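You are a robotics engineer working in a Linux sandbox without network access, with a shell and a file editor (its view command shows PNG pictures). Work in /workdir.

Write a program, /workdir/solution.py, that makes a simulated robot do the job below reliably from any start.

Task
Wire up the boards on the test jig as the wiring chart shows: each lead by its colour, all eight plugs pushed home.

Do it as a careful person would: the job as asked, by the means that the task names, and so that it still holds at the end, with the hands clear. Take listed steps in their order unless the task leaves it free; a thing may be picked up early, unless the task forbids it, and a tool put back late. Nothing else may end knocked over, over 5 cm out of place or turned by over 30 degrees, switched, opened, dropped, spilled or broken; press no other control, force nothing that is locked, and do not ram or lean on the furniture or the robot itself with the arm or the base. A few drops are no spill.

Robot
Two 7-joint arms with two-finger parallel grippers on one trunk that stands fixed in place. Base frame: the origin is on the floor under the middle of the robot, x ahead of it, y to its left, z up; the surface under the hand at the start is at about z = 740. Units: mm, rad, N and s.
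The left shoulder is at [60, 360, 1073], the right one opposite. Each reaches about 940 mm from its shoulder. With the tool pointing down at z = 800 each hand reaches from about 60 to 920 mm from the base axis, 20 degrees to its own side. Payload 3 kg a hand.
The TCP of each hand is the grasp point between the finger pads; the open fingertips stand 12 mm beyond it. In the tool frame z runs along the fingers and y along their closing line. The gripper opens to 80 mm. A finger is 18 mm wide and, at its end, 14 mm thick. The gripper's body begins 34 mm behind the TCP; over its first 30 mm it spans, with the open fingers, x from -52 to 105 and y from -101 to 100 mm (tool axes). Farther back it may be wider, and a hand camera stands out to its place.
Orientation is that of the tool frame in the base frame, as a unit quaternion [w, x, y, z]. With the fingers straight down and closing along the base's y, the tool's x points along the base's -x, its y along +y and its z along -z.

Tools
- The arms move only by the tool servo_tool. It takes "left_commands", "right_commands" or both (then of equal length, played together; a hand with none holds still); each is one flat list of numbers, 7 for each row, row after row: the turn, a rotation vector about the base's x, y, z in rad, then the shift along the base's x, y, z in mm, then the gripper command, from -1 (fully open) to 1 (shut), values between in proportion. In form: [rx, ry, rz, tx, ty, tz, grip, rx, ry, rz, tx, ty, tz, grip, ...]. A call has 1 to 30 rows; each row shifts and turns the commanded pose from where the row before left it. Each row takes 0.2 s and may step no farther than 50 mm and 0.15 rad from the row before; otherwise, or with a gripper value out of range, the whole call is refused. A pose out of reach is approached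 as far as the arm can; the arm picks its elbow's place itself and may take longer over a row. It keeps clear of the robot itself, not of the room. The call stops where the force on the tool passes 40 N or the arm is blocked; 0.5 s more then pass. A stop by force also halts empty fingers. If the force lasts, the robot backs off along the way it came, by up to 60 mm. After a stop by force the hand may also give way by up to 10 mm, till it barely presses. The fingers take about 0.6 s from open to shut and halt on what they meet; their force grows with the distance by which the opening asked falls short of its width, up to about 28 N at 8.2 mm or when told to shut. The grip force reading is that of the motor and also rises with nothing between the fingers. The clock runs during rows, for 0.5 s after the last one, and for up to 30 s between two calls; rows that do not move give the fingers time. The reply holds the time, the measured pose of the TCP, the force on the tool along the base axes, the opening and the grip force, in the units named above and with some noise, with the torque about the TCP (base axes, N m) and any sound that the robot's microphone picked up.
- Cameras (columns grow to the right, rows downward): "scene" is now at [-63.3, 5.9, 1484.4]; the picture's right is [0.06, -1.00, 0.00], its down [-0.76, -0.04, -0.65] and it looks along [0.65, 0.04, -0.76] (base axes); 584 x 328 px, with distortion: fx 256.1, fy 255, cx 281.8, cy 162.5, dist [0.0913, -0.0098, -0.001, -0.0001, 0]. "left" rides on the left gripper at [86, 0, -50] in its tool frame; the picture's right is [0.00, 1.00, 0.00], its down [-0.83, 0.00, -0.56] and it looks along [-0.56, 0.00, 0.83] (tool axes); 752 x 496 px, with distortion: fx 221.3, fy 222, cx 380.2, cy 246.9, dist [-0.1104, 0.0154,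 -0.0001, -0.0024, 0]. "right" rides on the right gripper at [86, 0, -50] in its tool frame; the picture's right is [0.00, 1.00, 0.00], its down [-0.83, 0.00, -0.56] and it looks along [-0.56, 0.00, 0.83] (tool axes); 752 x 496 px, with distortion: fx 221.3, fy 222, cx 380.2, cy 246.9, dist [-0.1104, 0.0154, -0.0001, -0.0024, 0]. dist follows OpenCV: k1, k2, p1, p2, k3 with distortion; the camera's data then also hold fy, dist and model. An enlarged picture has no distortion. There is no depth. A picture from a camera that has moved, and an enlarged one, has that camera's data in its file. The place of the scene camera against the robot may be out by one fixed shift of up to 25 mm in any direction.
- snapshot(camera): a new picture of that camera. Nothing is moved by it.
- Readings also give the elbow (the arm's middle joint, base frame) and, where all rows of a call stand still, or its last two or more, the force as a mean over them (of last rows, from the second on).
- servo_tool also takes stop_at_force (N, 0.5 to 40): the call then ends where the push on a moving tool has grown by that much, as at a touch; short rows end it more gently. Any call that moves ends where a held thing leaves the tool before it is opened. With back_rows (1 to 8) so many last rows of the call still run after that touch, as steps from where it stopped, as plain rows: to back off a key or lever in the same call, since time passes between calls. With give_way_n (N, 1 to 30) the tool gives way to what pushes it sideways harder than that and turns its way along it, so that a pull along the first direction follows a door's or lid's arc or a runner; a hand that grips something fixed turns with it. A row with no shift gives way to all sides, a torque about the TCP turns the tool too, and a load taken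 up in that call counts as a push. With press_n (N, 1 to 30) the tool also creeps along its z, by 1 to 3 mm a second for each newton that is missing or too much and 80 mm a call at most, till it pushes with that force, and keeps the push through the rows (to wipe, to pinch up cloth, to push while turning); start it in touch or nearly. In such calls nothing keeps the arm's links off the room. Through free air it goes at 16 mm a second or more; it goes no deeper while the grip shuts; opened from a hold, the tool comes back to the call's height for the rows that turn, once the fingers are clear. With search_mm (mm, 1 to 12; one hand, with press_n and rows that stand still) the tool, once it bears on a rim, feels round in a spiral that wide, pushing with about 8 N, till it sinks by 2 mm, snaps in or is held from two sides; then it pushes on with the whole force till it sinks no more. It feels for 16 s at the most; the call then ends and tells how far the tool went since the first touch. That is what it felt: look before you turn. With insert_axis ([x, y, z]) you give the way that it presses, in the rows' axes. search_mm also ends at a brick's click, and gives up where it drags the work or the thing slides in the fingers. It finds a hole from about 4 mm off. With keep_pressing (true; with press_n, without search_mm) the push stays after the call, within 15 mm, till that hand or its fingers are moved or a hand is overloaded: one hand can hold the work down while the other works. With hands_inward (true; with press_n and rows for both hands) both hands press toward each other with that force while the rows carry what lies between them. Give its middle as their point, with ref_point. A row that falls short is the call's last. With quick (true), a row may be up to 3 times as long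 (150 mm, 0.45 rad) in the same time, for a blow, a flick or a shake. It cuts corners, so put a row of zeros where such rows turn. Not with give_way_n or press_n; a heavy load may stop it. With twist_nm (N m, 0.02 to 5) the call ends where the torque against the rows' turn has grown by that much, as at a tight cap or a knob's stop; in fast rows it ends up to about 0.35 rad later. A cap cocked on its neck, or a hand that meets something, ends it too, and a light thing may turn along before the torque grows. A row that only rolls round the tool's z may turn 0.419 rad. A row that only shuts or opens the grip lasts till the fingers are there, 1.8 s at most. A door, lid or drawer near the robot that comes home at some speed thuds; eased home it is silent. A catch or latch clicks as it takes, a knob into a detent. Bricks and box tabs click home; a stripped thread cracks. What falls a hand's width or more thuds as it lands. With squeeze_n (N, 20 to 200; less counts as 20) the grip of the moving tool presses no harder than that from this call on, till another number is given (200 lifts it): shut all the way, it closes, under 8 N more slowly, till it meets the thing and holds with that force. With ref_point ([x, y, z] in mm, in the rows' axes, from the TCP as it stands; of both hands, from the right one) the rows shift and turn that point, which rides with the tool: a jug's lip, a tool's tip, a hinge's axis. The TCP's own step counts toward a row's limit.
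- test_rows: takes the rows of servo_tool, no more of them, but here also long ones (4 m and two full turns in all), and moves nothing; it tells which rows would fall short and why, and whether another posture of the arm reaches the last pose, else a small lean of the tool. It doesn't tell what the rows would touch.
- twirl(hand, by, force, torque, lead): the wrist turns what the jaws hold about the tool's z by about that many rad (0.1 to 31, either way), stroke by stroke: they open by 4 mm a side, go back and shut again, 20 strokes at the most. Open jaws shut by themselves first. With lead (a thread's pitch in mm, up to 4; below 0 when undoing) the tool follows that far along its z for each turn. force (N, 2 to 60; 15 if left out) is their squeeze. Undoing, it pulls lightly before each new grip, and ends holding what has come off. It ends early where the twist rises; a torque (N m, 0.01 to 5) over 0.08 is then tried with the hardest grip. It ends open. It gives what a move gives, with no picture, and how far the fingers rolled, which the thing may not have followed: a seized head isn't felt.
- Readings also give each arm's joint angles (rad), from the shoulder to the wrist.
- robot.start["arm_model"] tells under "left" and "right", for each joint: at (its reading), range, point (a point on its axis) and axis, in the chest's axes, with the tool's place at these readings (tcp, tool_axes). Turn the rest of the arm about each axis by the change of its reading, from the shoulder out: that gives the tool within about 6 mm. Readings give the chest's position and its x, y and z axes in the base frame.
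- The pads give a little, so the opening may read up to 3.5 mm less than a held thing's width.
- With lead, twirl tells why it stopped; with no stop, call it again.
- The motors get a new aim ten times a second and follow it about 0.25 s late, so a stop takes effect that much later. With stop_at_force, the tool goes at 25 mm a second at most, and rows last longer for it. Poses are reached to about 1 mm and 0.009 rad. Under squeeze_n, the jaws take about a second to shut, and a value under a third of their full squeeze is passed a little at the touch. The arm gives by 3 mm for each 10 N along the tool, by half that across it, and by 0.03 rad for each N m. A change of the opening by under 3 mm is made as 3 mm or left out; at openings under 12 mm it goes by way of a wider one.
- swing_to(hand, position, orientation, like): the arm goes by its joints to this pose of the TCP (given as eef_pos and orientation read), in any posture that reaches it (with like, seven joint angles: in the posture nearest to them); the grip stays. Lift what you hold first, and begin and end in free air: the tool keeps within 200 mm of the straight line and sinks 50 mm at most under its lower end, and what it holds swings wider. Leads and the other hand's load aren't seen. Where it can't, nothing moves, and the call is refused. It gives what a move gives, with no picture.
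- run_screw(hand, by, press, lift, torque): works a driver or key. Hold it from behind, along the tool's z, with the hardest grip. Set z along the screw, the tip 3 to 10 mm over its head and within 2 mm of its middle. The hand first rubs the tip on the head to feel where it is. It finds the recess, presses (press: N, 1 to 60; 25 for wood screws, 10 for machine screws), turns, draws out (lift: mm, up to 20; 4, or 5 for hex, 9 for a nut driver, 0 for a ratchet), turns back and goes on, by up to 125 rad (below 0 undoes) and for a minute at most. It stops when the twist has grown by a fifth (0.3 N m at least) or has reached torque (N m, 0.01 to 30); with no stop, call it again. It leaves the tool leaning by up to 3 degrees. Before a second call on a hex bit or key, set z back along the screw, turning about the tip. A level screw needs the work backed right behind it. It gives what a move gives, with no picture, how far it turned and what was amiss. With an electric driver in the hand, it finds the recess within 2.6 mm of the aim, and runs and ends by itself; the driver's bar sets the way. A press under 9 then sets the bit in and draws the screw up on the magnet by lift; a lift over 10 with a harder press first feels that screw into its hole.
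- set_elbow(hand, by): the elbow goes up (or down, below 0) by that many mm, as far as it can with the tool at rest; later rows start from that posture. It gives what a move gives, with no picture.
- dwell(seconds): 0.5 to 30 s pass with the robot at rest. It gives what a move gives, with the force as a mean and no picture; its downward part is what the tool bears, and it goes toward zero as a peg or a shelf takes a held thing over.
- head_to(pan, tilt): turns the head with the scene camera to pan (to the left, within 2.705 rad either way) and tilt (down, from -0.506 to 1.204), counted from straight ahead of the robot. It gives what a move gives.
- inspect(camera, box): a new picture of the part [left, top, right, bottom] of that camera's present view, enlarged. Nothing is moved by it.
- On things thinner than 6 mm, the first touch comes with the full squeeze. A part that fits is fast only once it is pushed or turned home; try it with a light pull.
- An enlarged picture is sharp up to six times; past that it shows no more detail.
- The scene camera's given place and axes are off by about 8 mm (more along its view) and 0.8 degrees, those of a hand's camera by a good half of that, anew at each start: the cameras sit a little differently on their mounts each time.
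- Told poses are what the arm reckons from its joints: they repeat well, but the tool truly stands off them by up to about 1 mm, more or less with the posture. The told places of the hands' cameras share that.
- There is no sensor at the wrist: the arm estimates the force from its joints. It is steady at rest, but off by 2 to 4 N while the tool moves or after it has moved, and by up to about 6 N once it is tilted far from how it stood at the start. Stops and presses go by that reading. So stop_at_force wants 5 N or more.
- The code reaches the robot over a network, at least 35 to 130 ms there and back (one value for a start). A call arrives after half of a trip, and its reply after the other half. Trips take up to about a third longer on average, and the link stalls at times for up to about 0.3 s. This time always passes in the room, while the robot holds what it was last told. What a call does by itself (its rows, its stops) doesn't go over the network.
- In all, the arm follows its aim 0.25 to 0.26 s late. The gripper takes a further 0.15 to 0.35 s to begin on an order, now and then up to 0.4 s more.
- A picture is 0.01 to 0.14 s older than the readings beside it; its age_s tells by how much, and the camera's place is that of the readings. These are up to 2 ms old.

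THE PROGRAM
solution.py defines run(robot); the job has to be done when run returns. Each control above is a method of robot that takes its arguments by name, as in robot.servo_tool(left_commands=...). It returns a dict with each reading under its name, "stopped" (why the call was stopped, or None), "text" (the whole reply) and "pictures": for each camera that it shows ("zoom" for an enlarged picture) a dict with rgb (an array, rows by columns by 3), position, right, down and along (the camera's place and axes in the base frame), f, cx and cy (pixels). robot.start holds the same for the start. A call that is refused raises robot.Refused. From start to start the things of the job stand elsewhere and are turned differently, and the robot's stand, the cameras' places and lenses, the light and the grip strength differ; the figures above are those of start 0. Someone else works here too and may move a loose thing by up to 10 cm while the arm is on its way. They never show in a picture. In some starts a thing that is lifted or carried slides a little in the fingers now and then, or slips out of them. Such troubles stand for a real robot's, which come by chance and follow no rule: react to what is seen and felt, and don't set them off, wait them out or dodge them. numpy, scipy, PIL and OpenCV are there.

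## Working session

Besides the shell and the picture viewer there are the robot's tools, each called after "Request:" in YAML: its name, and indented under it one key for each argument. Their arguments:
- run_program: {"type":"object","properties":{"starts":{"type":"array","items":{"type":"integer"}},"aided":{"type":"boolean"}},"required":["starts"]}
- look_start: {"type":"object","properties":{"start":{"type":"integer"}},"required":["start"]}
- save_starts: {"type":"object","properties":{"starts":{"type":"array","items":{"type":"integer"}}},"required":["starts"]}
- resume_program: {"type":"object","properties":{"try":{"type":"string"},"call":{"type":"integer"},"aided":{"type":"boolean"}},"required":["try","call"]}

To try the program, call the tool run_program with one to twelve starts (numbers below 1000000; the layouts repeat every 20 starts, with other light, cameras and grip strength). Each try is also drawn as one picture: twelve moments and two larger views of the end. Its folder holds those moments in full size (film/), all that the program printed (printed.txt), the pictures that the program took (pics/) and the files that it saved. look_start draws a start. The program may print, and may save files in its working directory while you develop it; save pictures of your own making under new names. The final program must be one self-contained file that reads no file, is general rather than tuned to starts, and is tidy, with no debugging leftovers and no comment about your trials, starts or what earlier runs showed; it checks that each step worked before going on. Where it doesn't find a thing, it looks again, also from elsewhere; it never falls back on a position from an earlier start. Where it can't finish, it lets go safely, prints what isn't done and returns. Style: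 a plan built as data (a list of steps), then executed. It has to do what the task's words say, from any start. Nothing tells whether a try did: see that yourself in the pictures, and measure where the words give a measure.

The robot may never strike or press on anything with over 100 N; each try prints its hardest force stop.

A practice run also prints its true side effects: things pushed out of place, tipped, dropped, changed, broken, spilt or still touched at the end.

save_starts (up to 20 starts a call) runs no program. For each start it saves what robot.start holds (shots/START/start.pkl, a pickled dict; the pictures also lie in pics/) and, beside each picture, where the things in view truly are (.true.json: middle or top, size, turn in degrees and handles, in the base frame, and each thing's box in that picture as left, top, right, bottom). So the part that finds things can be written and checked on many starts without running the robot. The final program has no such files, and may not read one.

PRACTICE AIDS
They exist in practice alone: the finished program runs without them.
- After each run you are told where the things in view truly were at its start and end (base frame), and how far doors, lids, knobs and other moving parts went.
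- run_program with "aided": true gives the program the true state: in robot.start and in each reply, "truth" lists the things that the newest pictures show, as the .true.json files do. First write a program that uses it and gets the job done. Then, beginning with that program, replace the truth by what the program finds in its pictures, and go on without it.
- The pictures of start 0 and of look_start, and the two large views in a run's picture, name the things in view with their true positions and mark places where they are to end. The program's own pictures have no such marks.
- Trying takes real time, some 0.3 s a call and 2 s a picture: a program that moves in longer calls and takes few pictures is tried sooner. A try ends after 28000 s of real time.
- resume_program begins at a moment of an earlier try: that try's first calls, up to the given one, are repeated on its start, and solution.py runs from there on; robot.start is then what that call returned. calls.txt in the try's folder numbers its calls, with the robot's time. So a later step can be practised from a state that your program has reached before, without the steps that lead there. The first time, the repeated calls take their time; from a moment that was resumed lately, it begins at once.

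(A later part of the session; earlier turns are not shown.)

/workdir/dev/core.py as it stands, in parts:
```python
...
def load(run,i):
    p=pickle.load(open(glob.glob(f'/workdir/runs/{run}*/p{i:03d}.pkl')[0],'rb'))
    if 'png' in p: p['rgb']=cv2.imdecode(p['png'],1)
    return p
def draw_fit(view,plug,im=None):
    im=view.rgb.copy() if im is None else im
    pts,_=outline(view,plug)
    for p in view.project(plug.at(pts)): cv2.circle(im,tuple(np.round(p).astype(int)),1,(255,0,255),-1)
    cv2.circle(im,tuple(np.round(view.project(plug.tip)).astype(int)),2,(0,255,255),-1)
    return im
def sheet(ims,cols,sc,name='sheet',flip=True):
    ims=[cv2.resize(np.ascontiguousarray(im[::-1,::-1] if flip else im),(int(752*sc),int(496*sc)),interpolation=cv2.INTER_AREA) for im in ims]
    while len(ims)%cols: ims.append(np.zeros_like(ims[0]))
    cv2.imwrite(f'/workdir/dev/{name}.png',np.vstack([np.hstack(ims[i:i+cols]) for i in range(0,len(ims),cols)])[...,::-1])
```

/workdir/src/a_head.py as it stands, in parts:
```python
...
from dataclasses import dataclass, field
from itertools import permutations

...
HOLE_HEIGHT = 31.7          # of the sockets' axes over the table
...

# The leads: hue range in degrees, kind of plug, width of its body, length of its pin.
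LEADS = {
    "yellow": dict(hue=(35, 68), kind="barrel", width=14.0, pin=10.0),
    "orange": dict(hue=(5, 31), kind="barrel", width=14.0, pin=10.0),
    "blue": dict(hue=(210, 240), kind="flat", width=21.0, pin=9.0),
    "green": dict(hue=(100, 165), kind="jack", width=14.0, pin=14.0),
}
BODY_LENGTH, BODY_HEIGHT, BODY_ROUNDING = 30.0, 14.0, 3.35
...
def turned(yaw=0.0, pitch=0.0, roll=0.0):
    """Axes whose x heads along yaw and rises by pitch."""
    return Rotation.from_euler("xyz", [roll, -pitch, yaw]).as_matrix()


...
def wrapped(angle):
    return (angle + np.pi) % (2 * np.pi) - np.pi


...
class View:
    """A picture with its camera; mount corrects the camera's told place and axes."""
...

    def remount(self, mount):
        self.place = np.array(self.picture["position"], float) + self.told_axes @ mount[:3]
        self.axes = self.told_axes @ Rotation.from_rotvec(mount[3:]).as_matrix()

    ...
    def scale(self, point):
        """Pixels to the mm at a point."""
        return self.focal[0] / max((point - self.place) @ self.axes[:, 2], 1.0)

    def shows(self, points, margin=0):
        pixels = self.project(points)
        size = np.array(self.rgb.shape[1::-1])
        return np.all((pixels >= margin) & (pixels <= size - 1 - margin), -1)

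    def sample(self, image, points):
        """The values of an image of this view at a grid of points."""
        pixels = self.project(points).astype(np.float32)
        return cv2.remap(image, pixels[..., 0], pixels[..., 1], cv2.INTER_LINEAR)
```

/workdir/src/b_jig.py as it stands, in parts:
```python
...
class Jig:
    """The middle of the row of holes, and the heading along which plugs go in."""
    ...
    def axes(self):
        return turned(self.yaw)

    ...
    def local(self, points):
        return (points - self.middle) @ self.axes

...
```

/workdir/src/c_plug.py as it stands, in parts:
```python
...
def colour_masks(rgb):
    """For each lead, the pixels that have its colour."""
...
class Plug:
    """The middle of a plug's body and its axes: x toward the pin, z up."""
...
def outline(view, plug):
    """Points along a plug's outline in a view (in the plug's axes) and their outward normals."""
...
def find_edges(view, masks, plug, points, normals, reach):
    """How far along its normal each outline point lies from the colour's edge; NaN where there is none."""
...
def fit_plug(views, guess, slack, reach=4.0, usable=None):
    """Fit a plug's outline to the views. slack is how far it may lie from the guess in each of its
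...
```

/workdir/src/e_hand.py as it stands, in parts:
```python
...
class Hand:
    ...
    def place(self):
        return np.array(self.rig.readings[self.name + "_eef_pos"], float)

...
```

```bash
cd /workdir; cat src/c_plug.py src/e_hand.py; cat dev/mk.sh dev/dbg.py dev/core.py dev/sheet.py dev/e4.py
```

```text
# ---------------------------------------------------------------- seeing the leads

def colour_masks(rgb):
    """For each lead, the pixels that have its colour."""
    smooth = cv2.GaussianBlur(rgb.astype(np.float32), (0, 0), 0.8)
    hue, saturation, value = cv2.split(cv2.cvtColor(smooth, cv2.COLOR_RGB2HSV))
    masks = {}
    for colour, lead in LEADS.items():
        least = 0.28 if colour == "green" else 0.4
        masks[colour] = ((hue >= lead["hue"][0]) & (hue <= lead["hue"][1])
                         & (saturation > least) & (saturation * value > 11))
    return masks


@dataclass
class Plug:
    """The middle of a plug's body and its axes: x toward the pin, z up."""
    colour: str
    place: np.ndarray
    axes: np.ndarray

    @property
    def yaw(self):
        return heading(self.axes[:, 0])

    @property
    def width(self):
        return LEADS[self.colour]["width"]

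    @property
    def tip(self):
        return self.at([BODY_LENGTH / 2 + LEADS[self.colour]["pin"], 0.0, 0.0])

    def at(self, points):
        return self.place + np.asarray(points, float) @ self.axes.T

    def moved(self, step):
        """The plug shifted by step[:3] and turned by step[3:], in its own axes."""
        return Plug(self.colour, self.at(step[:3]), self.axes @ Rotation.from_rotvec(step[3:]).as_matrix())

    def parts(self):
        """Points on its body, its sleeve and the start of its cord, in its own axes."""
        around = np.linspace(0, 2 * np.pi, 24, endpoint=False)
        ring = np.stack([np.zeros(24), np.cos(around), np.sin(around)], 1)
        ball = np.concatenate([ring * np.cos(a) + [np.sin(a), 0, 0] for a in np.linspace(-np.pi / 2, np.pi / 2, 13)])
        core = np.array([BODY_LENGTH, self.width, BODY_HEIGHT]) / 2 - BODY_ROUNDING
        corners = np.array([[x, y, z] for x in (-1, 1) for y in (-1, 1) for z in (-1, 1)])
        body = np.concatenate([c * core + BODY_ROUNDING * ball[np.all(ball * c > -1e-6, 1)] for c in corners])
        rear = np.array([-BODY_LENGTH / 2, 0, 0])
        end = rear - [SLEEVE_LENGTH, 0, 0]
        sleeve = np.concatenate([rear + SLEEVE_RADII[0] * ring, end + SLEEVE_RADII[1] * ring])
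        cord = np.concatenate([end + CORD_RADIUS * ring, end - [12, 0, 0] + 1.4 * CORD_RADIUS * ring])
        return body, sleeve, cord


def outline(view, plug):
    """Points along a plug's outline in a view (in the plug's axes) and their outward normals."""
    parts = plug.parts()
    pixels = [view.project(plug.at(part)).astype(np.float32) for part in parts]
    hulls = [cv2.convexHull(p, returnPoints=False)[:, 0] for p in pixels]
    scale = view.scale(plug.place)
    points, normals = [], []
    for k in (0, 1):
        ring = np.append(hulls[k], hulls[k][0])
        edges = np.diff(pixels[k][ring], axis=0)
        lengths = np.hypot(*edges.T) + 1e-9
        run = np.append(0, np.cumsum(lengths))
        marks = np.arange(0.3, run[-1] - 1e-3, 0.7 * scale)
        edge = np.searchsorted(run, marks) - 1
        share = ((marks - run[edge]) / lengths[edge])[:, None]
        point = parts[k][ring[edge]] * (1 - share) + parts[k][ring[edge + 1]] * share
        pixel = view.project(plug.at(point))
        normal = edges[edge][:, ::-1] * [1, -1] / lengths[edge, None]
        normal *= np.sign(np.sum(normal * (pixel - pixels[k].mean(0)), 1))[:, None]
        clear = [all(cv2.pointPolygonTest(pixels[o][hulls[o]], tuple(p), True) < -0.6 * scale
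                     for o in range(3) if o != k) for p in pixel]
        points.append(point[clear])
        normals.append(normal[clear])
    return np.concatenate(points), np.concatenate(normals)


def find_edges(view, masks, plug, points, normals, reach):
    """How far along its normal each outline point lies from the colour's edge; NaN where there is none."""
    scale = view.scale(plug.place)
    band = max(int(0.8 * scale), 3)
    steps = np.arange(-int(reach * scale) - band - 3, int(reach * scale) + band + 4)
    lines = (view.project(plug.at(points))[:, None] + steps[:, None] * normals[:, None]).astype(np.float32)

    def along(image):
        return cv2.remap(image.astype(np.float32), lines[..., 0], lines[..., 1], cv2.INTER_LINEAR,
                         borderValue=float("nan"))

    own, rgb = along(masks[plug.colour]), along(view.rgb)
    other = along(sum(mask for colour, mask in masks.items() if colour != plug.colour))
    total = np.cumsum(np.nan_to_num(own, nan=0.5), 1)
    at = np.arange(band + 3, len(steps) - band - 3)
    fall = (2 * total[:, at] - total[:, at - band] - total[:, at + band]) / band
    best = np.argmax(fall - 0.25 * np.abs(steps[at]) / steps[-1], 1)
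    found = np.full(len(points), np.nan)
    for i, k in enumerate(at[best]):
        if fall[i, best[i]] < 0.7 or not other[i, k:k + band + 1].mean() < 0.5:
            continue
        profile = rgb[i, k - 5:k + 7]
        chroma = profile - profile.mean(1, keepdims=True)
        inside, outside = chroma[:2].mean(0), chroma[-2:].mean(0)
        share = (chroma - outside) @ (inside - outside) / (np.sum((inside - outside) ** 2) + 1e-6)
        found[i] = steps[k] - 5.5 + np.clip(share, 0, 1).sum()
    return found


def fit_plug(views, guess, slack, reach=4.0, usable=None):
    """Fit a plug's outline to the views. slack is how far it may lie from the guess in each of its
    six ways; usable(points) picks the outline points that count. Gives the plug and the share of
    its outline that was found in place.
    """
    masks = [colour_masks(view.rgb) for view in views]
    slack = np.asarray(slack, float)
    step, agreement = np.zeros(6), 0.0
    for reach in (reach, reach, reach / 2, 1.5, 1.0, 0.8):
        plug, edges = guess.moved(step), []
        for view, mask in zip(views, masks):
            points, normals = outline(view, plug)
            keep = view.shows(plug.at(points), 3)
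            if usable is not None:
                keep &= usable(plug.at(points), points)
            points, normals = points[keep], normals[keep]
            if len(points) < 12:
                return guess, 0.0
            offsets = find_edges(view, mask, plug, points, normals, reach)
            target = np.sum(view.project(plug.at(points)) * normals, 1) + offsets
            edges.append((view, points, normals, target))

        def misses(values):
            trial = guess.moved(values)
            return np.concatenate([(np.sum(view.project(trial.at(points)) * normals, 1) - target) / view.scale(plug.place)
                                   for view, points, normals, target in edges])

        def residuals(values):
            miss = np.nan_to_num(misses(values))
            soft = np.sign(miss) * np.sqrt(np.log1p((miss / (0.2 * reach)) ** 2)) * 0.2 * reach
            return np.concatenate([soft / 0.5, values / slack])

        step = least_squares(residuals, step, x_scale=[1, 1, 1, 0.05, 0.05, 0.05], max_nfev=15).x
        agreement = float(np.mean(np.abs(np.nan_to_num(misses(step), nan=9.0)) < 0.45))
    return guess.moved(step), agreement


# ---------------------------------------------------------------- the robot

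class Rig:
    """The robot and its latest readings."""

    def __init__(self, robot):
        self.robot = robot
        self.readings = robot.start
        self.hands = {name: Hand(self, name) for name in SIDE}

    def zoom(self, camera, whole, points, mount=None):
        """An enlarged picture that holds the points; whole is the camera's full view as it stands."""
        pixels = whole.project(np.reshape(points, (-1, 3)))
        size = np.array(whole.rgb.shape[1::-1])
        low = np.clip(pixels.min(0), 0, size - 40)
        high = np.clip(pixels.max(0), low + 30, size)
        reply = self.robot.inspect(camera=camera, box=[int(v) for v in (*low, *high)])
        return View(reply["pictures"]["zoom"], mount)

    def take_turn(self, hand):
        """Clear the way for one hand."""
        for other in self.hands.values():
            if other is not hand:
                other.park()
        return hand


class Hand:
    """One arm with its gripper and camera, and the jig as that arm measures it."""

    def __init__(self, rig, name):
        self.rig, self.name, self.side = rig, name, SIDE[name]
        self.mount, self.jig = np.zeros(6), None
        self.grip, self.yaw = -1.0, 0.0
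        self.lens = rig.readings["pictures"][name]
        told = View(self.lens)
        self.eye, self.eye_axes = (told.place - self.place) @ self.axes, self.axes.T @ told.axes

    @property
    def place(self):
        return np.array(self.rig.readings[self.name + "_eef_pos"], float)

    @property
    def axes(self):
        return Rotation.from_quat(np.roll(self.rig.readings[self.name + "_orientation"], -1)).as_matrix()

    @property
    def angles(self):
        """Yaw, pitch and roll; the yaw is counted on past half a turn."""
        roll, dip, yaw = Rotation.from_matrix(self.axes @ fingers_down().T).as_euler("xyz")
        return np.array([self.yaw + wrapped(yaw - self.yaw), -dip, roll])

    @property
    def opening(self):
        return self.rig.readings[self.name + "_opening"]

    def spare_reach(self, place):
        return REACH - np.hypot(*(place[:2] - SHOULDER * [1, self.side]))

    def wrist_yaw(self, yaw):
        """The same heading, counted so that the wrist can turn to it."""
        middle = -0.75 * self.side
        return middle + wrapped(yaw - middle)

    def send(self, rows, **options):
        """Play rows of turn and shift; gives the reply's text."""
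        text = ""
        for first in range(0, len(rows), 30):
            commands = [float(v) for row in rows[first:first + 30] for v in (*row, self.grip)]
            self.rig.readings = self.rig.robot.servo_tool(**{self.name + "_commands": commands}, **options)
            self.yaw = self.angles[0]
            text += self.rig.readings["text"]
            if self.rig.readings["stopped"]:
                break
        return text

    def go(self, *stops, pace=45.0, rest=0, **options):
        """Move through stops of (place, yaw) or (place, yaw, pitch), then stand for rest rows."""
        place, angles, axes, rows = self.place, self.angles, self.axes, []
        for target, yaw, *pitch in stops:
            change = np.array([yaw, pitch[0] if pitch else 0.0, 0.0]) - angles
            count = int(np.ceil(max(np.linalg.norm(target - place) / pace, np.abs(change).sum() / 0.14, 1)))
            for _ in range(count):
                angles = angles + change / count
                before, axes = axes, turned(*angles) @ fingers_down()
                rows.append([*Rotation.from_matrix(axes @ before.T).as_rotvec(), *(target - place) / count])
            place = target
        self.yaw = (self.yaw + angles[0]) / 2
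        return self.send(rows + [[0.0] * 6] * rest, **options)

    def shift(self, by, pace=45.0, rest=0, **options):
        count = max(int(np.ceil(np.linalg.norm(by) / pace)), 1)
        return self.send([[0.0, 0.0, 0.0, *np.asarray(by) / count]] * count + [[0.0] * 6] * rest, **options)

    def set_opening(self, width, wait=True):
        self.grip = float(np.clip(1 - width / 40, -1, 1))
        if wait:
            self.send([[0.0] * 6] * 3)

    def rise(self, height):
        if self.place[2] < height - 3:
            self.shift((height - self.place[2]) * UP, pace=30.0)

    def park(self):
        spot = np.array([450.0, 400.0 * self.side, 1000.0])
        if np.linalg.norm(self.place - spot) > 10:
            self.rise(TABLE_Z + 110)
            self.go((spot, 0.0))

    def put_eye(self, eye, yaw=0.0, pitch=0.0):
        """Bring the camera to a place and let the arm come to rest."""
        self.go((eye - fingers_down(yaw, pitch) @ self.eye, yaw, pitch), rest=2)

    def look(self, points):
        axes = self.axes @ self.eye_axes
        whole = dict(self.lens, position=self.place + self.axes @ self.eye,
                     right=axes[:, 0], down=axes[:, 1], along=axes[:, 2])
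        return self.rig.zoom(self.name, View(whole, self.mount), points, self.mount)


def box_round(middle, axes, half):
    """The corners and edge middles of a box."""
    signs = np.array([[x, y, z] for x in (-1, 0, 1) for y in (-1, 0, 1) for z in (-1, 1)])
    return middle + (signs * half) @ axes.T


def find_jig(hand):
    """Look along the bench for the row of sockets; gives a first jig and the sightings."""
    height = TABLE_Z + HOLE_HEIGHT
    for x, y, z in ((350, 70, 950), (450, 0, 920), (280, 140, 930), (520, 100, 960)):
        eye = np.array([x, y * hand.side, z], float)
        hand.put_eye(eye, pitch=0.4)
        sightings = []
        for left in (150.0, -150.0):
            view = hand.look(box_round(np.array([x + 360, left + y * hand.side / 2, height]), np.eye(3), [130, 170, 15]))
            sightings.append((view, find_holes(view, height)))
        holes = [hole for _, holes in sightings for hole in holes if hole[2][0] < x + 650]
        jig = match_row(holes, view.place) if len(holes) > 4 else None
        if jig is not None:
            return jig, sightings
    raise Trouble("the jig was not found")


def calibrate(hand):
    """Measure the jig, and how the hand's camera sits on its mount, from views with different turns."""
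    hand.set_opening(80, wait=False)
    jig, sightings = find_jig(hand)
    views = [(0.0, 0.45, 170, 150), (0.55, 0.2, 160, 150), (0.0, 0.0, 140, 130), (-0.55, 0.2, 160, 130),
             (-0.4, 0.35, 190, 60), (0.4, 0.35, 190, 60), (0.0, 0.2, 190, 200)]
    for count, (yaw, pitch, distance, left) in enumerate(views, 1):
        target = jig.at(0.0, left * hand.side)
        along = fingers_down(jig.yaw + yaw, pitch) @ hand.eye_axes[:, 2]
        hand.put_eye(target - distance * along, jig.yaw + yaw, pitch)
        view = hand.look(box_round(target, jig.axes, [10, 0.75 * distance, 15]))
        sightings.append((view, find_holes(view, jig.middle[2], jig.yaw)))
        if count >= 4:
            found, mount, agreeing = adjust(sightings, jig, np.zeros(6))
            if sum(n >= 3 for n in agreeing[2:]) >= 4:
                hand.jig, hand.mount = found, mount
                return
    raise Trouble(f"the {hand.name} camera could not be calibrated on the jig")


def read_wiring(rig):
    """Read the chart with the head's camera, failing that with a hand's."""
    hand = rig.hands["right"]
    jig = hand.jig
    corners = chart_sheet(jig, 20.0)
    hand.park()
    whole = View(rig.robot.snapshot(camera="scene")["pictures"]["scene"])
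    wiring = read_chart(rig.zoom("scene", whole, corners), jig)
    for back, left in ((280, 0), (340, -70), (240, 50)):
        if wiring is None:
            hand.put_eye(jig.at(-back, left, 210), jig.yaw, 0.6)
            wiring = read_chart(hand.look(corners), jig)
    if wiring is None:
        raise Trouble("the wiring chart could not be read")
    return wiring


#!/bin/bash
# mk.sh extra files...
cd /workdir; cat src/[a-y]_*.py > solution.py; for f in "$@"; do cat $f >> solution.py; done; python3 -m py_compile solution.py && echo built
# ---- development only
import pickle as _pk, time as _tm, sys as _sys
np.set_printoptions(precision=2, suppress=True, linewidth=200)
_N=[0]
def _wrap():
    oz=Rig.zoom
    def zoom(self,camera,whole,points,mount=None):
        v=oz(self,camera,whole,points,mount); _N[0]+=1
        f=_sys._getframe(1); tag=f.f_back.f_code.co_name if f.f_code.co_name=='look' else f.f_code.co_name
        p=dict(v.picture); p['png']=cv2.imencode('.png',p.pop('rgb'))[1]
        p.update(cam=camera,tag=tag,mount=mount,truth=self.robot.last_truth,state={k:x for k,x in self.readings.items() if k not in('pictures','text','truth','arm_model')},
                 jig=None if camera=='scene' or self.hands[camera].jig is None else (self.hands[camera].jig.middle,self.hands[camera].jig.yaw))
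        _pk.dump(p,open(f'p{_N[0]:03d}.pkl','wb')); print(f'  [pic {_N[0]} {camera} {tag} call {self.robot.calls} t {self.readings["clock"]}]')
        return v
    Rig.zoom=zoom
_wrap()
class _Spy:
    def __init__(s,r): s.r=r; s.start=r.start; s.Refused=r.Refused; s.last_truth=None; s.calls=0
    def __getattr__(s,n):
        f=getattr(s.r,n)
        def g(**k):
            out=f(**k); s.calls+=1
            if out.get('truth'): s.last_truth=out['truth']
            if n=='servo_tool':
                h='left' if 'left_commands' in k else 'right'
                ex=[l[:90] for l in out['text'].split('\n') if not l.startswith(('left','right','chest','head','clock'))]
                if ex or 'stop_at_force' in k: print('  [call',s.calls,h,out[h+'_eef_pos'],'F',out[h+'_force'],'open',out[h+'_opening'],ex,']')
            return out
        return g
import glob
for _f in sorted(glob.glob('/workdir/src/[a-y]_*.py')):
    exec(compile(open(_f).read(),_f,'exec'))
import pickle
np.set_printoptions(precision=2, suppress=True, linewidth=170)
def load(run,i):
    p=pickle.load(open(glob.glob(f'/workdir/runs/{run}*/p{i:03d}.pkl')[0],'rb'))
    if 'png' in p: p['rgb']=cv2.imdecode(p['png'],1)
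    return p
def draw_fit(view,plug,im=None):
    im=view.rgb.copy() if im is None else im
    pts,_=outline(view,plug)
    for p in view.project(plug.at(pts)): cv2.circle(im,tuple(np.round(p).astype(int)),1,(255,0,255),-1)
    cv2.circle(im,tuple(np.round(view.project(plug.tip)).astype(int)),2,(0,255,255),-1)
    return im
def sheet(ims,cols,sc,name='sheet',flip=True):
    ims=[cv2.resize(np.ascontiguousarray(im[::-1,::-1] if flip else im),(int(752*sc),int(496*sc)),interpolation=cv2.INTER_AREA) for im in ims]
    while len(ims)%cols: ims.append(np.zeros_like(ims[0]))
    cv2.imwrite(f'/workdir/dev/{name}.png',np.vstack([np.hstack(ims[i:i+cols]) for i in range(0,len(ims),cols)])[...,::-1])
import sys,pickle,numpy as np,cv2,glob,os
# sheet.py run ids cols scale
run=glob.glob(f'/workdir/runs/{sys.argv[1]}*')[0]; ids=[int(i) for i in sys.argv[2].split(',')]; cols=int(sys.argv[3]); sc=float(sys.argv[4])
flip=len(sys.argv)<6
ims=[]
for i in ids:
    f=glob.glob(f'{run}/**/p{i:03d}.pkl',recursive=True)[0]
    p=pickle.load(open(f,'rb')); im=p['rgb'] if 'rgb' in p else cv2.imdecode(p['png'],1)
    if flip and p['cam']!='scene': im=im[::-1,::-1]
    im=cv2.resize(im,(int(752*sc),int(496*sc)),interpolation=cv2.INTER_AREA if sc<1 else cv2.INTER_CUBIC).copy()
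    cv2.putText(im,str(i),(5,20),0,0.7,(255,0,255),2); ims.append(im)
while len(ims)%cols: ims.append(np.zeros_like(ims[0]))
M=np.vstack([np.hstack(ims[i:i+cols]) for i in range(0,len(ims),cols)])
cv2.imwrite('/workdir/dev/sheet.png',M[...,::-1])
def run(robot):
    rig=Rig(_Spy(robot))
    for h in rig.hands.values():
        rig.take_turn(h); calibrate(h); print(h.name,h.jig,h.mount[:3],np.degrees(h.mount[3:]))
        jig=h.jig
        h.put_eye(jig.at(-190,40*h.side,300),jig.yaw,-0.25)
        h.look(box_round(jig.at(-170,0,-25),jig.axes,[180,350,5]))
    print(read_wiring(rig))
```

```bash
cd /workdir; python3 - <<'E'
exec(open('dev/core.py').read())
ims=[]
for s in (4,5,6,12,16,17):
    for i in (7,):
        p=load(f'007_start{s}',i); ims.append(p['rgb'])
sheet(ims,2,1.0)
p=load('007_start4',7); print(p.keys()); print(p['truth'])
E
```

```text
dict_keys(['position', 'right', 'down', 'along', 'f', 'cx', 'cy', 'age_s', 'png', 'cam', 'tag', 'mount', 'truth', 'state', 'jig', 'rgb'])
[{'name': 'yellow lead', 'centre': [387.0, 217.0, 743.0], 'corners': [[326.0, 214.0, 742.0], [345.0, 176.0, 742.0], [471.0, 218.0, 747.0], [440.0, 283.0, 747.0]], 'top_z': 747.0}, {'name': 'yellow plug', 'centre': [460.0, 293.0, 747.0], 'size': [14.0, 14.0, 50.0], 'yaw': -64.0, 'tilt': 90, 'foot_top_z': [740.0, 754.0]}, {'name': 'yellow plug', 'centre': [492.0, 228.0, 747.0], 'size': [14.0, 14.0, 50.0], 'yaw': -64.0, 'tilt': 90, 'foot_top_z': [740.0, 754.0]}, {'name': 'orange lead', 'centre': [438.0, 65.0, 743.0], 'corners': [[380.0, 82.0, 742.0], [385.0, 40.0, 742.0], [518.0, 39.0, 747.0], [510.0, 110.0, 747.0]], 'top_z': 747.0}, {'name': 'orange plug', 'centre': [532.0, 113.0, 747.0], 'size': [14.0, 14.0, 50.0], 'yaw': -83.0, 'tilt': 90, 'foot_top_z': [740.0, 754.0]}, {'name': 'orange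 plug', 'centre': [541.0, 42.0, 747.0], 'size': [14.0, 14.0, 50.0], 'yaw': -83.0, 'tilt': 90, 'foot_top_z': [740.0, 754.0]}, {'name': 'blue lead', 'centre': [443.0, -41.0, 743.0], 'corners': [[390.0, -18.0, 742.0], [392.0, -66.0, 742.0], [524.0, -73.0, 747.0], [515.0, -2.0, 747.0]], 'top_z': 747.0}, {'name': 'blue plug', 'centre': [537.0, 1.0, 747.0], 'size': [21.0, 14.0, 49.0], 'yaw': -82.0, 'tilt': 90, 'foot_top_z': [740.0, 754.0]}, {'name': 'blue plug', 'centre': [546.0, -70.0, 747.0], 'size': [21.0, 14.0, 49.0], 'yaw': -82.0, 'tilt': 90, 'foot_top_z': [740.0, 754.0]}, {'name': 'green lead', 'centre': [293.0, -94.0, 741.0], 'corners': [[241.0, -107.0, 736.0], [360.0, -146.0, 747.0], [375.0, -76.0, 747.0], [258.0, -54.0, 739.0]], 'top_z': 747.0}, {'name': 'green plug', 'centre': [399.0, -81.0, 747.0], 'size': [14.0, 14.0, 54.0], 'yaw': -102.0, 'tilt': 90, 'foot_top_z': [740.0, 754.0]}, {'name': 'green plug', 'centre': [384.0, -152.0, 747.0], 'size': [14.0, 14.0, 54.0], 'yaw': -102.0, 'tilt': 90, 'foot_top_z': [740.0, 754.0]}, {'name': 'cloth', 'centre': [499.0, -526.0, 760.0], 'corners': [[407.0, -492.0, 753.0], [473.0, -596.0, 755.0], [555.0, -621.0, 743.0], [555.0, -447.0, 745.0]], 'top_z': 805.0, 'own_corners': [[407.0, -492.0, 753.0], [444.0, -541.0, 741.0], [555.0, -621.0, 743.0], [500.0, -452.0, 741.0]], 'lies_open': 0.23}, {'name': 'wiring chart', 'centre': [801.0, 38.0, 873.0], 'size': [420.0, 178.0, 265.0], 'yaw': -91.0, 'tilt': 0, 'foot_top_z': [740.0, 1005.0]}]
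```

View /workdir/dev/sheet.png

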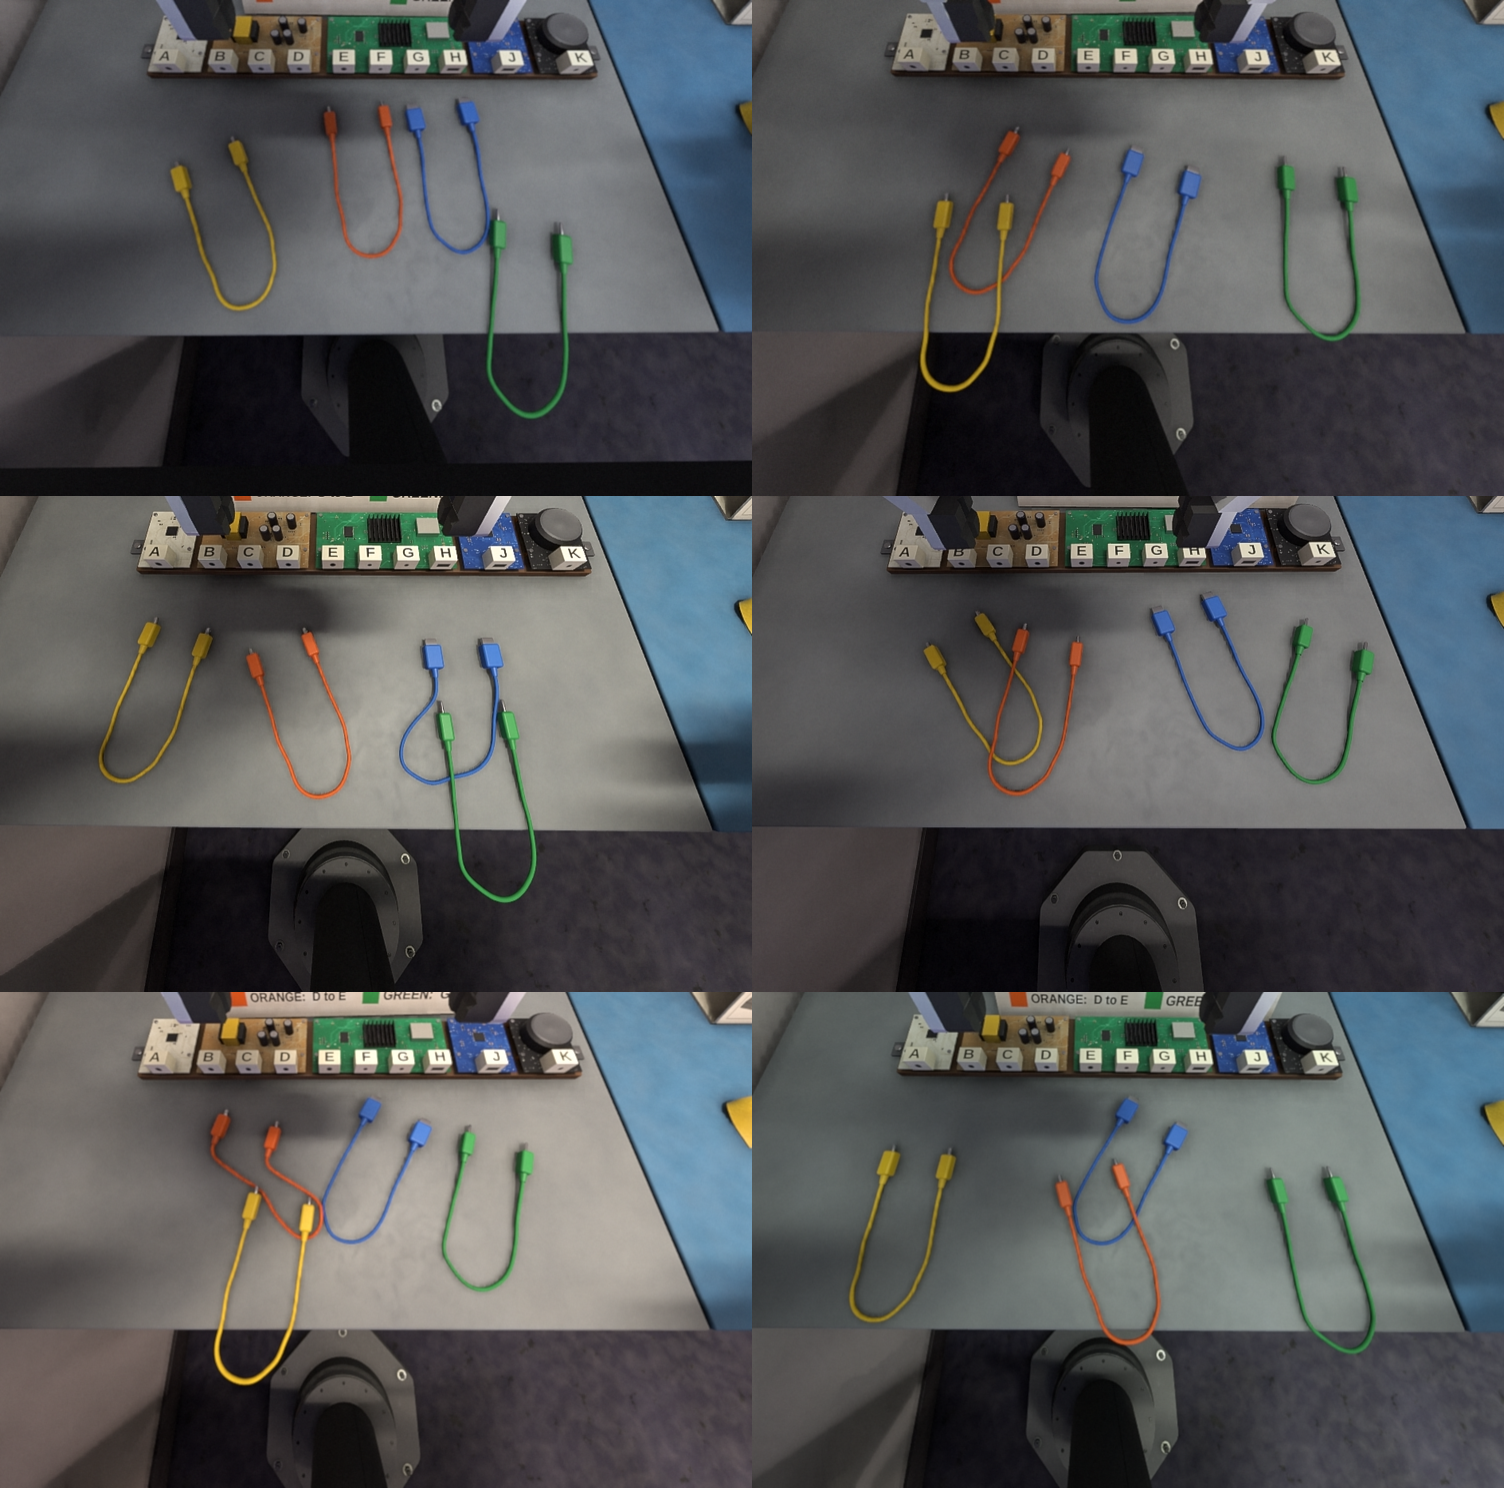

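```bash
cd /workdir; python3 - <<'E'
import re
s=open('src/c_plug.py').read()
s=s.replace('''        least = 0.28 if colour == "green" else 0.4
        masks[colour] = ((hue >= lead["hue"][0]) & (hue <= lead["hue"][1])
                         & (saturation > least) & (saturation * value > 11))
''','''        masks[colour] = ((hue >= lead["hue"][0]) & (hue <= lead["hue"][1])
                         & (saturation > lead["vivid"]) & (saturation * value > 11))
''')
s=s.replace('''    masks = [colour_masks(view.rgb) for view in views]
    slack''','''    slack''')
s=s.replace('''        for view, mask in zip(views, masks):
            points, normals = outline(view, plug)''','''        for view in views:
            points, normals = outline(view, plug)''')
s=s.replace("find_edges(view, mask, plug,","find_edges(view, plug,").replace("def find_edges(view, masks, plug,","def find_edges(view, plug,")
s=s.replace("along(masks[plug.colour])","along(view.masks[plug.colour])").replace("for colour, mask in masks.items() if colour != plug.colour","for colour, mask in view.masks.items() if colour != plug.colour")
open('src/c_plug.py','w').write(s)
s=open('src/a_head.py').read()
s=s.replace('''# The leads: hue range in degrees, kind of plug, width of its body, length of its pin.''','''# The leads: hue range in degrees, least saturation, kind of plug, width of its body, length of its pin.''')
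s=s.replace('hue=(35, 68), ','hue=(35, 68), vivid=0.4, ').replace('hue=(5, 31), ','hue=(5, 31), vivid=0.5, ').replace('hue=(210, 240), ','hue=(210, 240), vivid=0.4, ').replace('hue=(100, 165), ','hue=(100, 165), vivid=0.28, ')
s=s.replace('''from itertools import permutations''','''from functools import cached_property, lru_cache
from itertools import permutations''')
s=s.replace('''    def remount(self, mount):''','''    @cached_property
    def masks(self):
        return colour_masks(self.rgb)

    def remount(self, mount):''')
open('src/a_head.py','w').write(s)
E
cat > src/d_find.py <<'E'
def plug_stencils(width, yaw, spacing):
    """Weights for where a plug heading along yaw shows its colour from above, and for where it doesn't."""
    span = np.arange(-24, 25) * spacing
    ahead, left = np.meshgrid(span, span, indexing="ij")
    x, y = ahead * np.cos(yaw) + left * np.sin(yaw), np.abs(left * np.cos(yaw) - ahead * np.sin(yaw))
    body = (np.abs(x) < BODY_LENGTH / 2) & (y < width / 2)
    tail = (x < -BODY_LENGTH / 2) & (x > -32) & (y < 3)
    beside = (x > -28) & (x < 20) & (y > width / 2 + 4) & (y < width / 2 + 9)
    before = (x > 20) & (x < 32) & (y < width / 2)
    return 0.7 * body / body.sum() + 0.3 * tail / tail.sum(), 0.7 * beside / beside.sum() + 0.4 * before / before.sum()


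def table_grid(jig, height, spacing):
    """Points over the table in front of the jig; rows run ahead and columns to the left."""
    ahead, left = np.meshgrid(np.arange(-340.0, -10.0, spacing), np.arange(-440.0, 440.0, spacing), indexing="ij")
    return jig.middle + np.stack([ahead, left, np.full_like(left, height - HOLE_HEIGHT)], -1) @ jig.axes.T


def lying_plugs(view, jig, colour):
    """The plugs of one colour that a view shows on the table, as (likeness, plug), the likeliest first."""
    spacing, yaws = 1.5, np.linspace(-np.pi, np.pi, 36, endpoint=False)
    grid = table_grid(jig, BODY_HEIGHT / 2, spacing)
    own = view.sample(view.masks[colour].astype(np.float32), grid)
    covered = view.sample(sum(view.masks.values()).astype(np.float32), grid)
    stencils = [plug_stencils(LEADS[colour]["width"], yaw, spacing) for yaw in yaws]
    scores = np.array([cv2.filter2D(own + 0.4 * (covered - own), -1, inside) - cv2.filter2D(own, -1, outside)
                       for inside, outside in stencils])
    best, found = scores.max(0), []
    while best.max() > 0.6 and len(found) < 4:
        cell = np.unravel_index(best.argmax(), best.shape)
        guess = Plug(colour, grid[cell], turned(jig.yaw + yaws[scores[:, cell[0], cell[1]].argmax()]))
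        plug, agreement = fit_plug([view], guess, [5, 5, 1, 0.05, 0.05, 0.2])
        if agreement > 0.3:
            found.append((best[cell] + agreement, plug))
        along, across, _ = np.moveaxis(np.abs((grid - guess.place) @ guess.axes), -1, 0)
        best[(along < 24) & (across < 13)] = 0
    return sorted(found, key=lambda pair: -pair[0])


E
cat > dev/t4.py <<'E'
exec(open('/workdir/dev/core.py').read())
import time
ims=[]
for s in (4,5,6,12,16,17):
    for i in (7,14):
        p=load(f'007_start{s}',i); v=View(p,p['mount']); jig=Jig(*p['jig']); im=v.rgb.copy(); t=time.time(); out=[]
        for c in LEADS:
            tr=[t_ for t_ in p['truth'] if t_['name']==c+' plug']
            for sc,pl in lying_plugs(v,jig,c):
                d=[np.hypot(*(pl.place[:2]-t_['centre'][:2])) for t_ in tr]; k=int(np.argmin(d))
                out.append(f"{c[0]} {sc:.2f} d{d[k]:.1f} a{np.degrees(wrapped(pl.yaw-np.radians(tr[k]['yaw']+90))):.0f}")
                draw_fit(v,pl,im)
        print(s,i,f'{time.time()-t:.1f}s',' | '.join(out)); ims.append(im)
E
python3 dev/t4.py
```

```text
4 7 2.8s y 1.79 d2.1 a-0 | y 1.61 d3.1 a1 | o 1.67 d2.1 a-1 | o 1.51 d3.4 a-1 | b 1.40 d2.7 a-0 | b 1.29 d2.9 a-4 | g 1.46 d2.4 a-0 | g 1.40 d3.4 a-1
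4 14 2.4s y 1.83 d0.5 a3 | y 1.62 d0.5 a2 | o 1.80 d0.6 a1 | o 1.72 d0.3 a0 | b 1.70 d0.6 a-0 | b 1.36 d1.6 a-3 | g 1.67 d1.8 a-1 | g 1.57 d1.3 a-1
5 7 2.7s y 1.75 d1.0 a0 | y 1.66 d0.7 a-0 | o 1.78 d0.7 a-0 | o 1.77 d1.0 a0 | b 1.63 d1.2 a-1 | b 1.33 d1.8 a-2 | g 1.46 d1.7 a0 | g 1.40 d1.6 a-1
5 14 2.7s y 1.83 d1.6 a1 | y 1.80 d2.3 a-0 | o 1.72 d1.8 a0 | o 1.68 d2.2 a0 | b 1.74 d0.8 a-0 | b 1.70 d1.6 a0 | g 1.40 d2.8 a1
6 7 2.7s y 1.58 d0.9 a1 | y 1.55 d1.4 a1 | o 1.83 d0.7 a1 | o 1.83 d1.4 a1 | b 1.40 d1.7 a0 | b 1.33 d2.0 a-2 | g 1.53 d1.1 a1 | g 1.35 d2.7 a-4
6 14 3.0s y 1.44 d6.3 a2 | y 1.42 d5.2 a2 | o 1.79 d3.3 a1 | o 1.39 d5.1 a3 | b 1.34 d1.7 a1 | g 1.77 d2.6 a-1 | g 1.56 d2.8 a-1
12 7 2.5s y 1.78 d0.2 a1 | y 1.51 d1.5 a1 | o 1.89 d1.3 a1 | o 1.84 d1.0 a0 | b 1.51 d1.7 a0 | b 1.30 d3.0 a-2 | g 1.78 d2.3 a-2 | g 1.29 d4.1 a-7
12 14 2.5s y 1.53 d1.5 a1 | y 1.45 d0.6 a0 | o 1.83 d0.8 a-0 | o 1.62 d0.8 a3 | b 1.51 d0.7 a1 | b 1.35 d1.8 a-2 | g 1.54 d2.8 a-2
16 7 2.7s y 1.51 d0.2 a0 | y 1.45 d0.2 a0 | y 0.98 d34.0 a-178 | o 1.74 d0.6 a-0 | o 1.69 d1.0 a0 | b 1.33 d1.3 a-1 | b 1.28 d1.0 a-0 | g 1.41 d1.5 a-0
16 14 2.8s y 1.59 d1.2 a-0 | y 1.40 d1.4 a0 | o 1.69 d1.0 a2 | o 1.65 d0.8 a1 | b 1.76 d0.6 a1 | b 1.71 d0.6 a0 | g 1.74 d2.4 a-1 | g 1.55 d2.6 a-0
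17 7 2.6s y 1.82 d1.1 a0 | y 1.79 d1.1 a1 | o 1.56 d1.3 a-0 | o 1.52 d1.8 a-0 | b 1.69 d2.2 a2 | b 1.59 d2.4 a-1 | g 1.49 d2.7 a-1 | g 1.40 d2.9 a-1
17 14 2.7s y 1.84 d1.5 a0 | y 1.69 d1.6 a1 | o 1.79 d1.1 a-0 | o 1.75 d1.3 a1 | b 1.70 d0.6 a0 | b 1.68 d0.8 a1 | g 1.57 d2.0 a-0 | g 1.42 d1.5 a1
```

```bash
cd /workdir; cat > dev/t5.py <<'E'
exec(open('/workdir/dev/core.py').read())
ims=[]
for s,i,c in ((5,14,'green'),(6,14,'blue'),(12,14,'green'),(16,7,'green'),(16,7,'yellow')):
    p=load(f'007_start{s}',i); v=View(p,p['mount']); jig=Jig(*p['jig'])
    grid=table_grid(jig,7,1.0)
    rgb=v.sample(v.rgb,grid); m=v.sample(v.masks[c].astype(np.float32),grid)
    for t in p['truth']:
        if t['name']==c+' plug':
            l=jig.local(np.array(t['centre'])); r,cc=int(l[0]+340),int(l[1]+440)
            a=rgb[max(r-45,0):r+45,cc-45:cc+45]; b=np.repeat((m[max(r-45,0):r+45,cc-45:cc+45]*255).astype(np.uint8)[...,None],3,2)
            ims.append(cv2.resize(np.vstack([a[::-1,::-1],b[::-1,::-1]]),(150,300)))
            g=Plug(c,np.array(t['centre']),turned(np.radians(t['yaw']+90)))
            print(s,c,fit_plug([v],g,[5,5,1,.05,.05,.2])[1],v.scale(g.place))
cv2.imwrite('dev/sheet.png',np.hstack(ims)[...,::-1])
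E
python3 dev/t5.py
```

```text
5 green 0.2642857142857143 0.8108612634746128
5 green 0.5234899328859061 0.8234470941803951
6 blue 0.3548387096774194 0.8026929702684675
6 blue 0.30625 0.804546168208237
12 green 0.208955223880597 0.7751287524754299
12 green 0.2608695652173913 0.8021562049044103
16 green 0.42962962962962964 0.7719760457286735
16 green 0.42028985507246375 0.7925493703699088
16 yellow 0.5208333333333334 0.8377109713481689
16 yellow 0.48936170212765956 0.8510765753344672
```

View /workdir/dev/sheet.png

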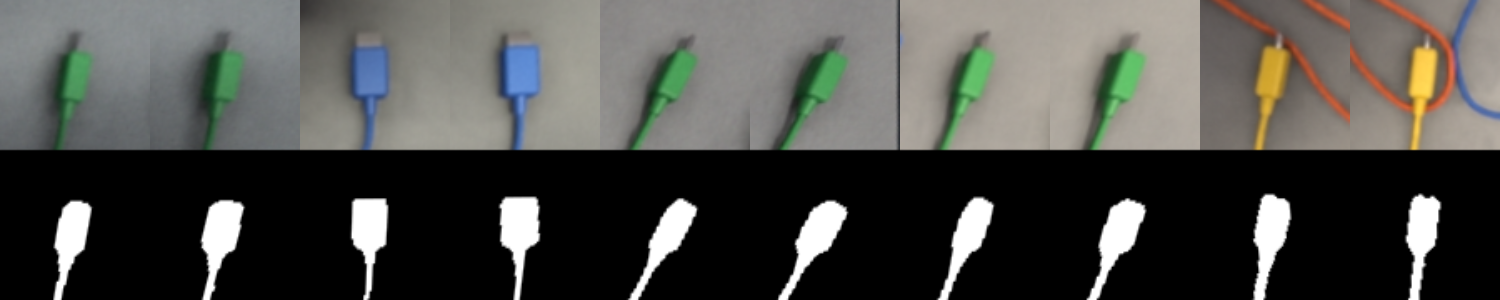

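```bash
cd /workdir; cat > dev/t6.py <<'E'
exec(open('/workdir/dev/core.py').read())
# plane sweep heights over the jig
ims=[]
ps=[load('007_start16',i) for i in range(1,15)]
L=ps[6]; R=ps[13]
vs=[View(p,(L if p['cam']=='left' else R)['mount']) for p in ps]
jig=Jig(*R['jig'])
for h in (15,35,42,50,58):
    a,l=np.meshgrid(np.arange(100,-20,-0.5),np.arange(310,-310,-0.5),indexing='ij')
    g=jig.middle+np.stack([a,l,np.full_like(a,h-HOLE_HEIGHT)],-1)@jig.axes.T
    acc=np.zeros(a.shape+(3,)); n=np.zeros(a.shape)
    for k in (0,1,2,4,7,8,9,11):
        v=vs[k]; ok=v.shows(g); acc+=v.sample(v.rgb,g)*ok[...,None]; n+=ok
    im=(acc/np.maximum(n,1)[...,None]).astype(np.uint8); cv2.putText(im,str(h),(5,20),0,0.7,(255,0,255),2); ims.append(im)
cv2.imwrite('dev/sheet.png',np.vstack(ims)[...,::-1])
# z prior
E
python3 dev/t6.py; python3 dev/sheet.py 007_start16 3,10 2 0.8 && cp dev/sheet.png dev/m0.png; python3 dev/t6.py
```

```text
(no output)
```

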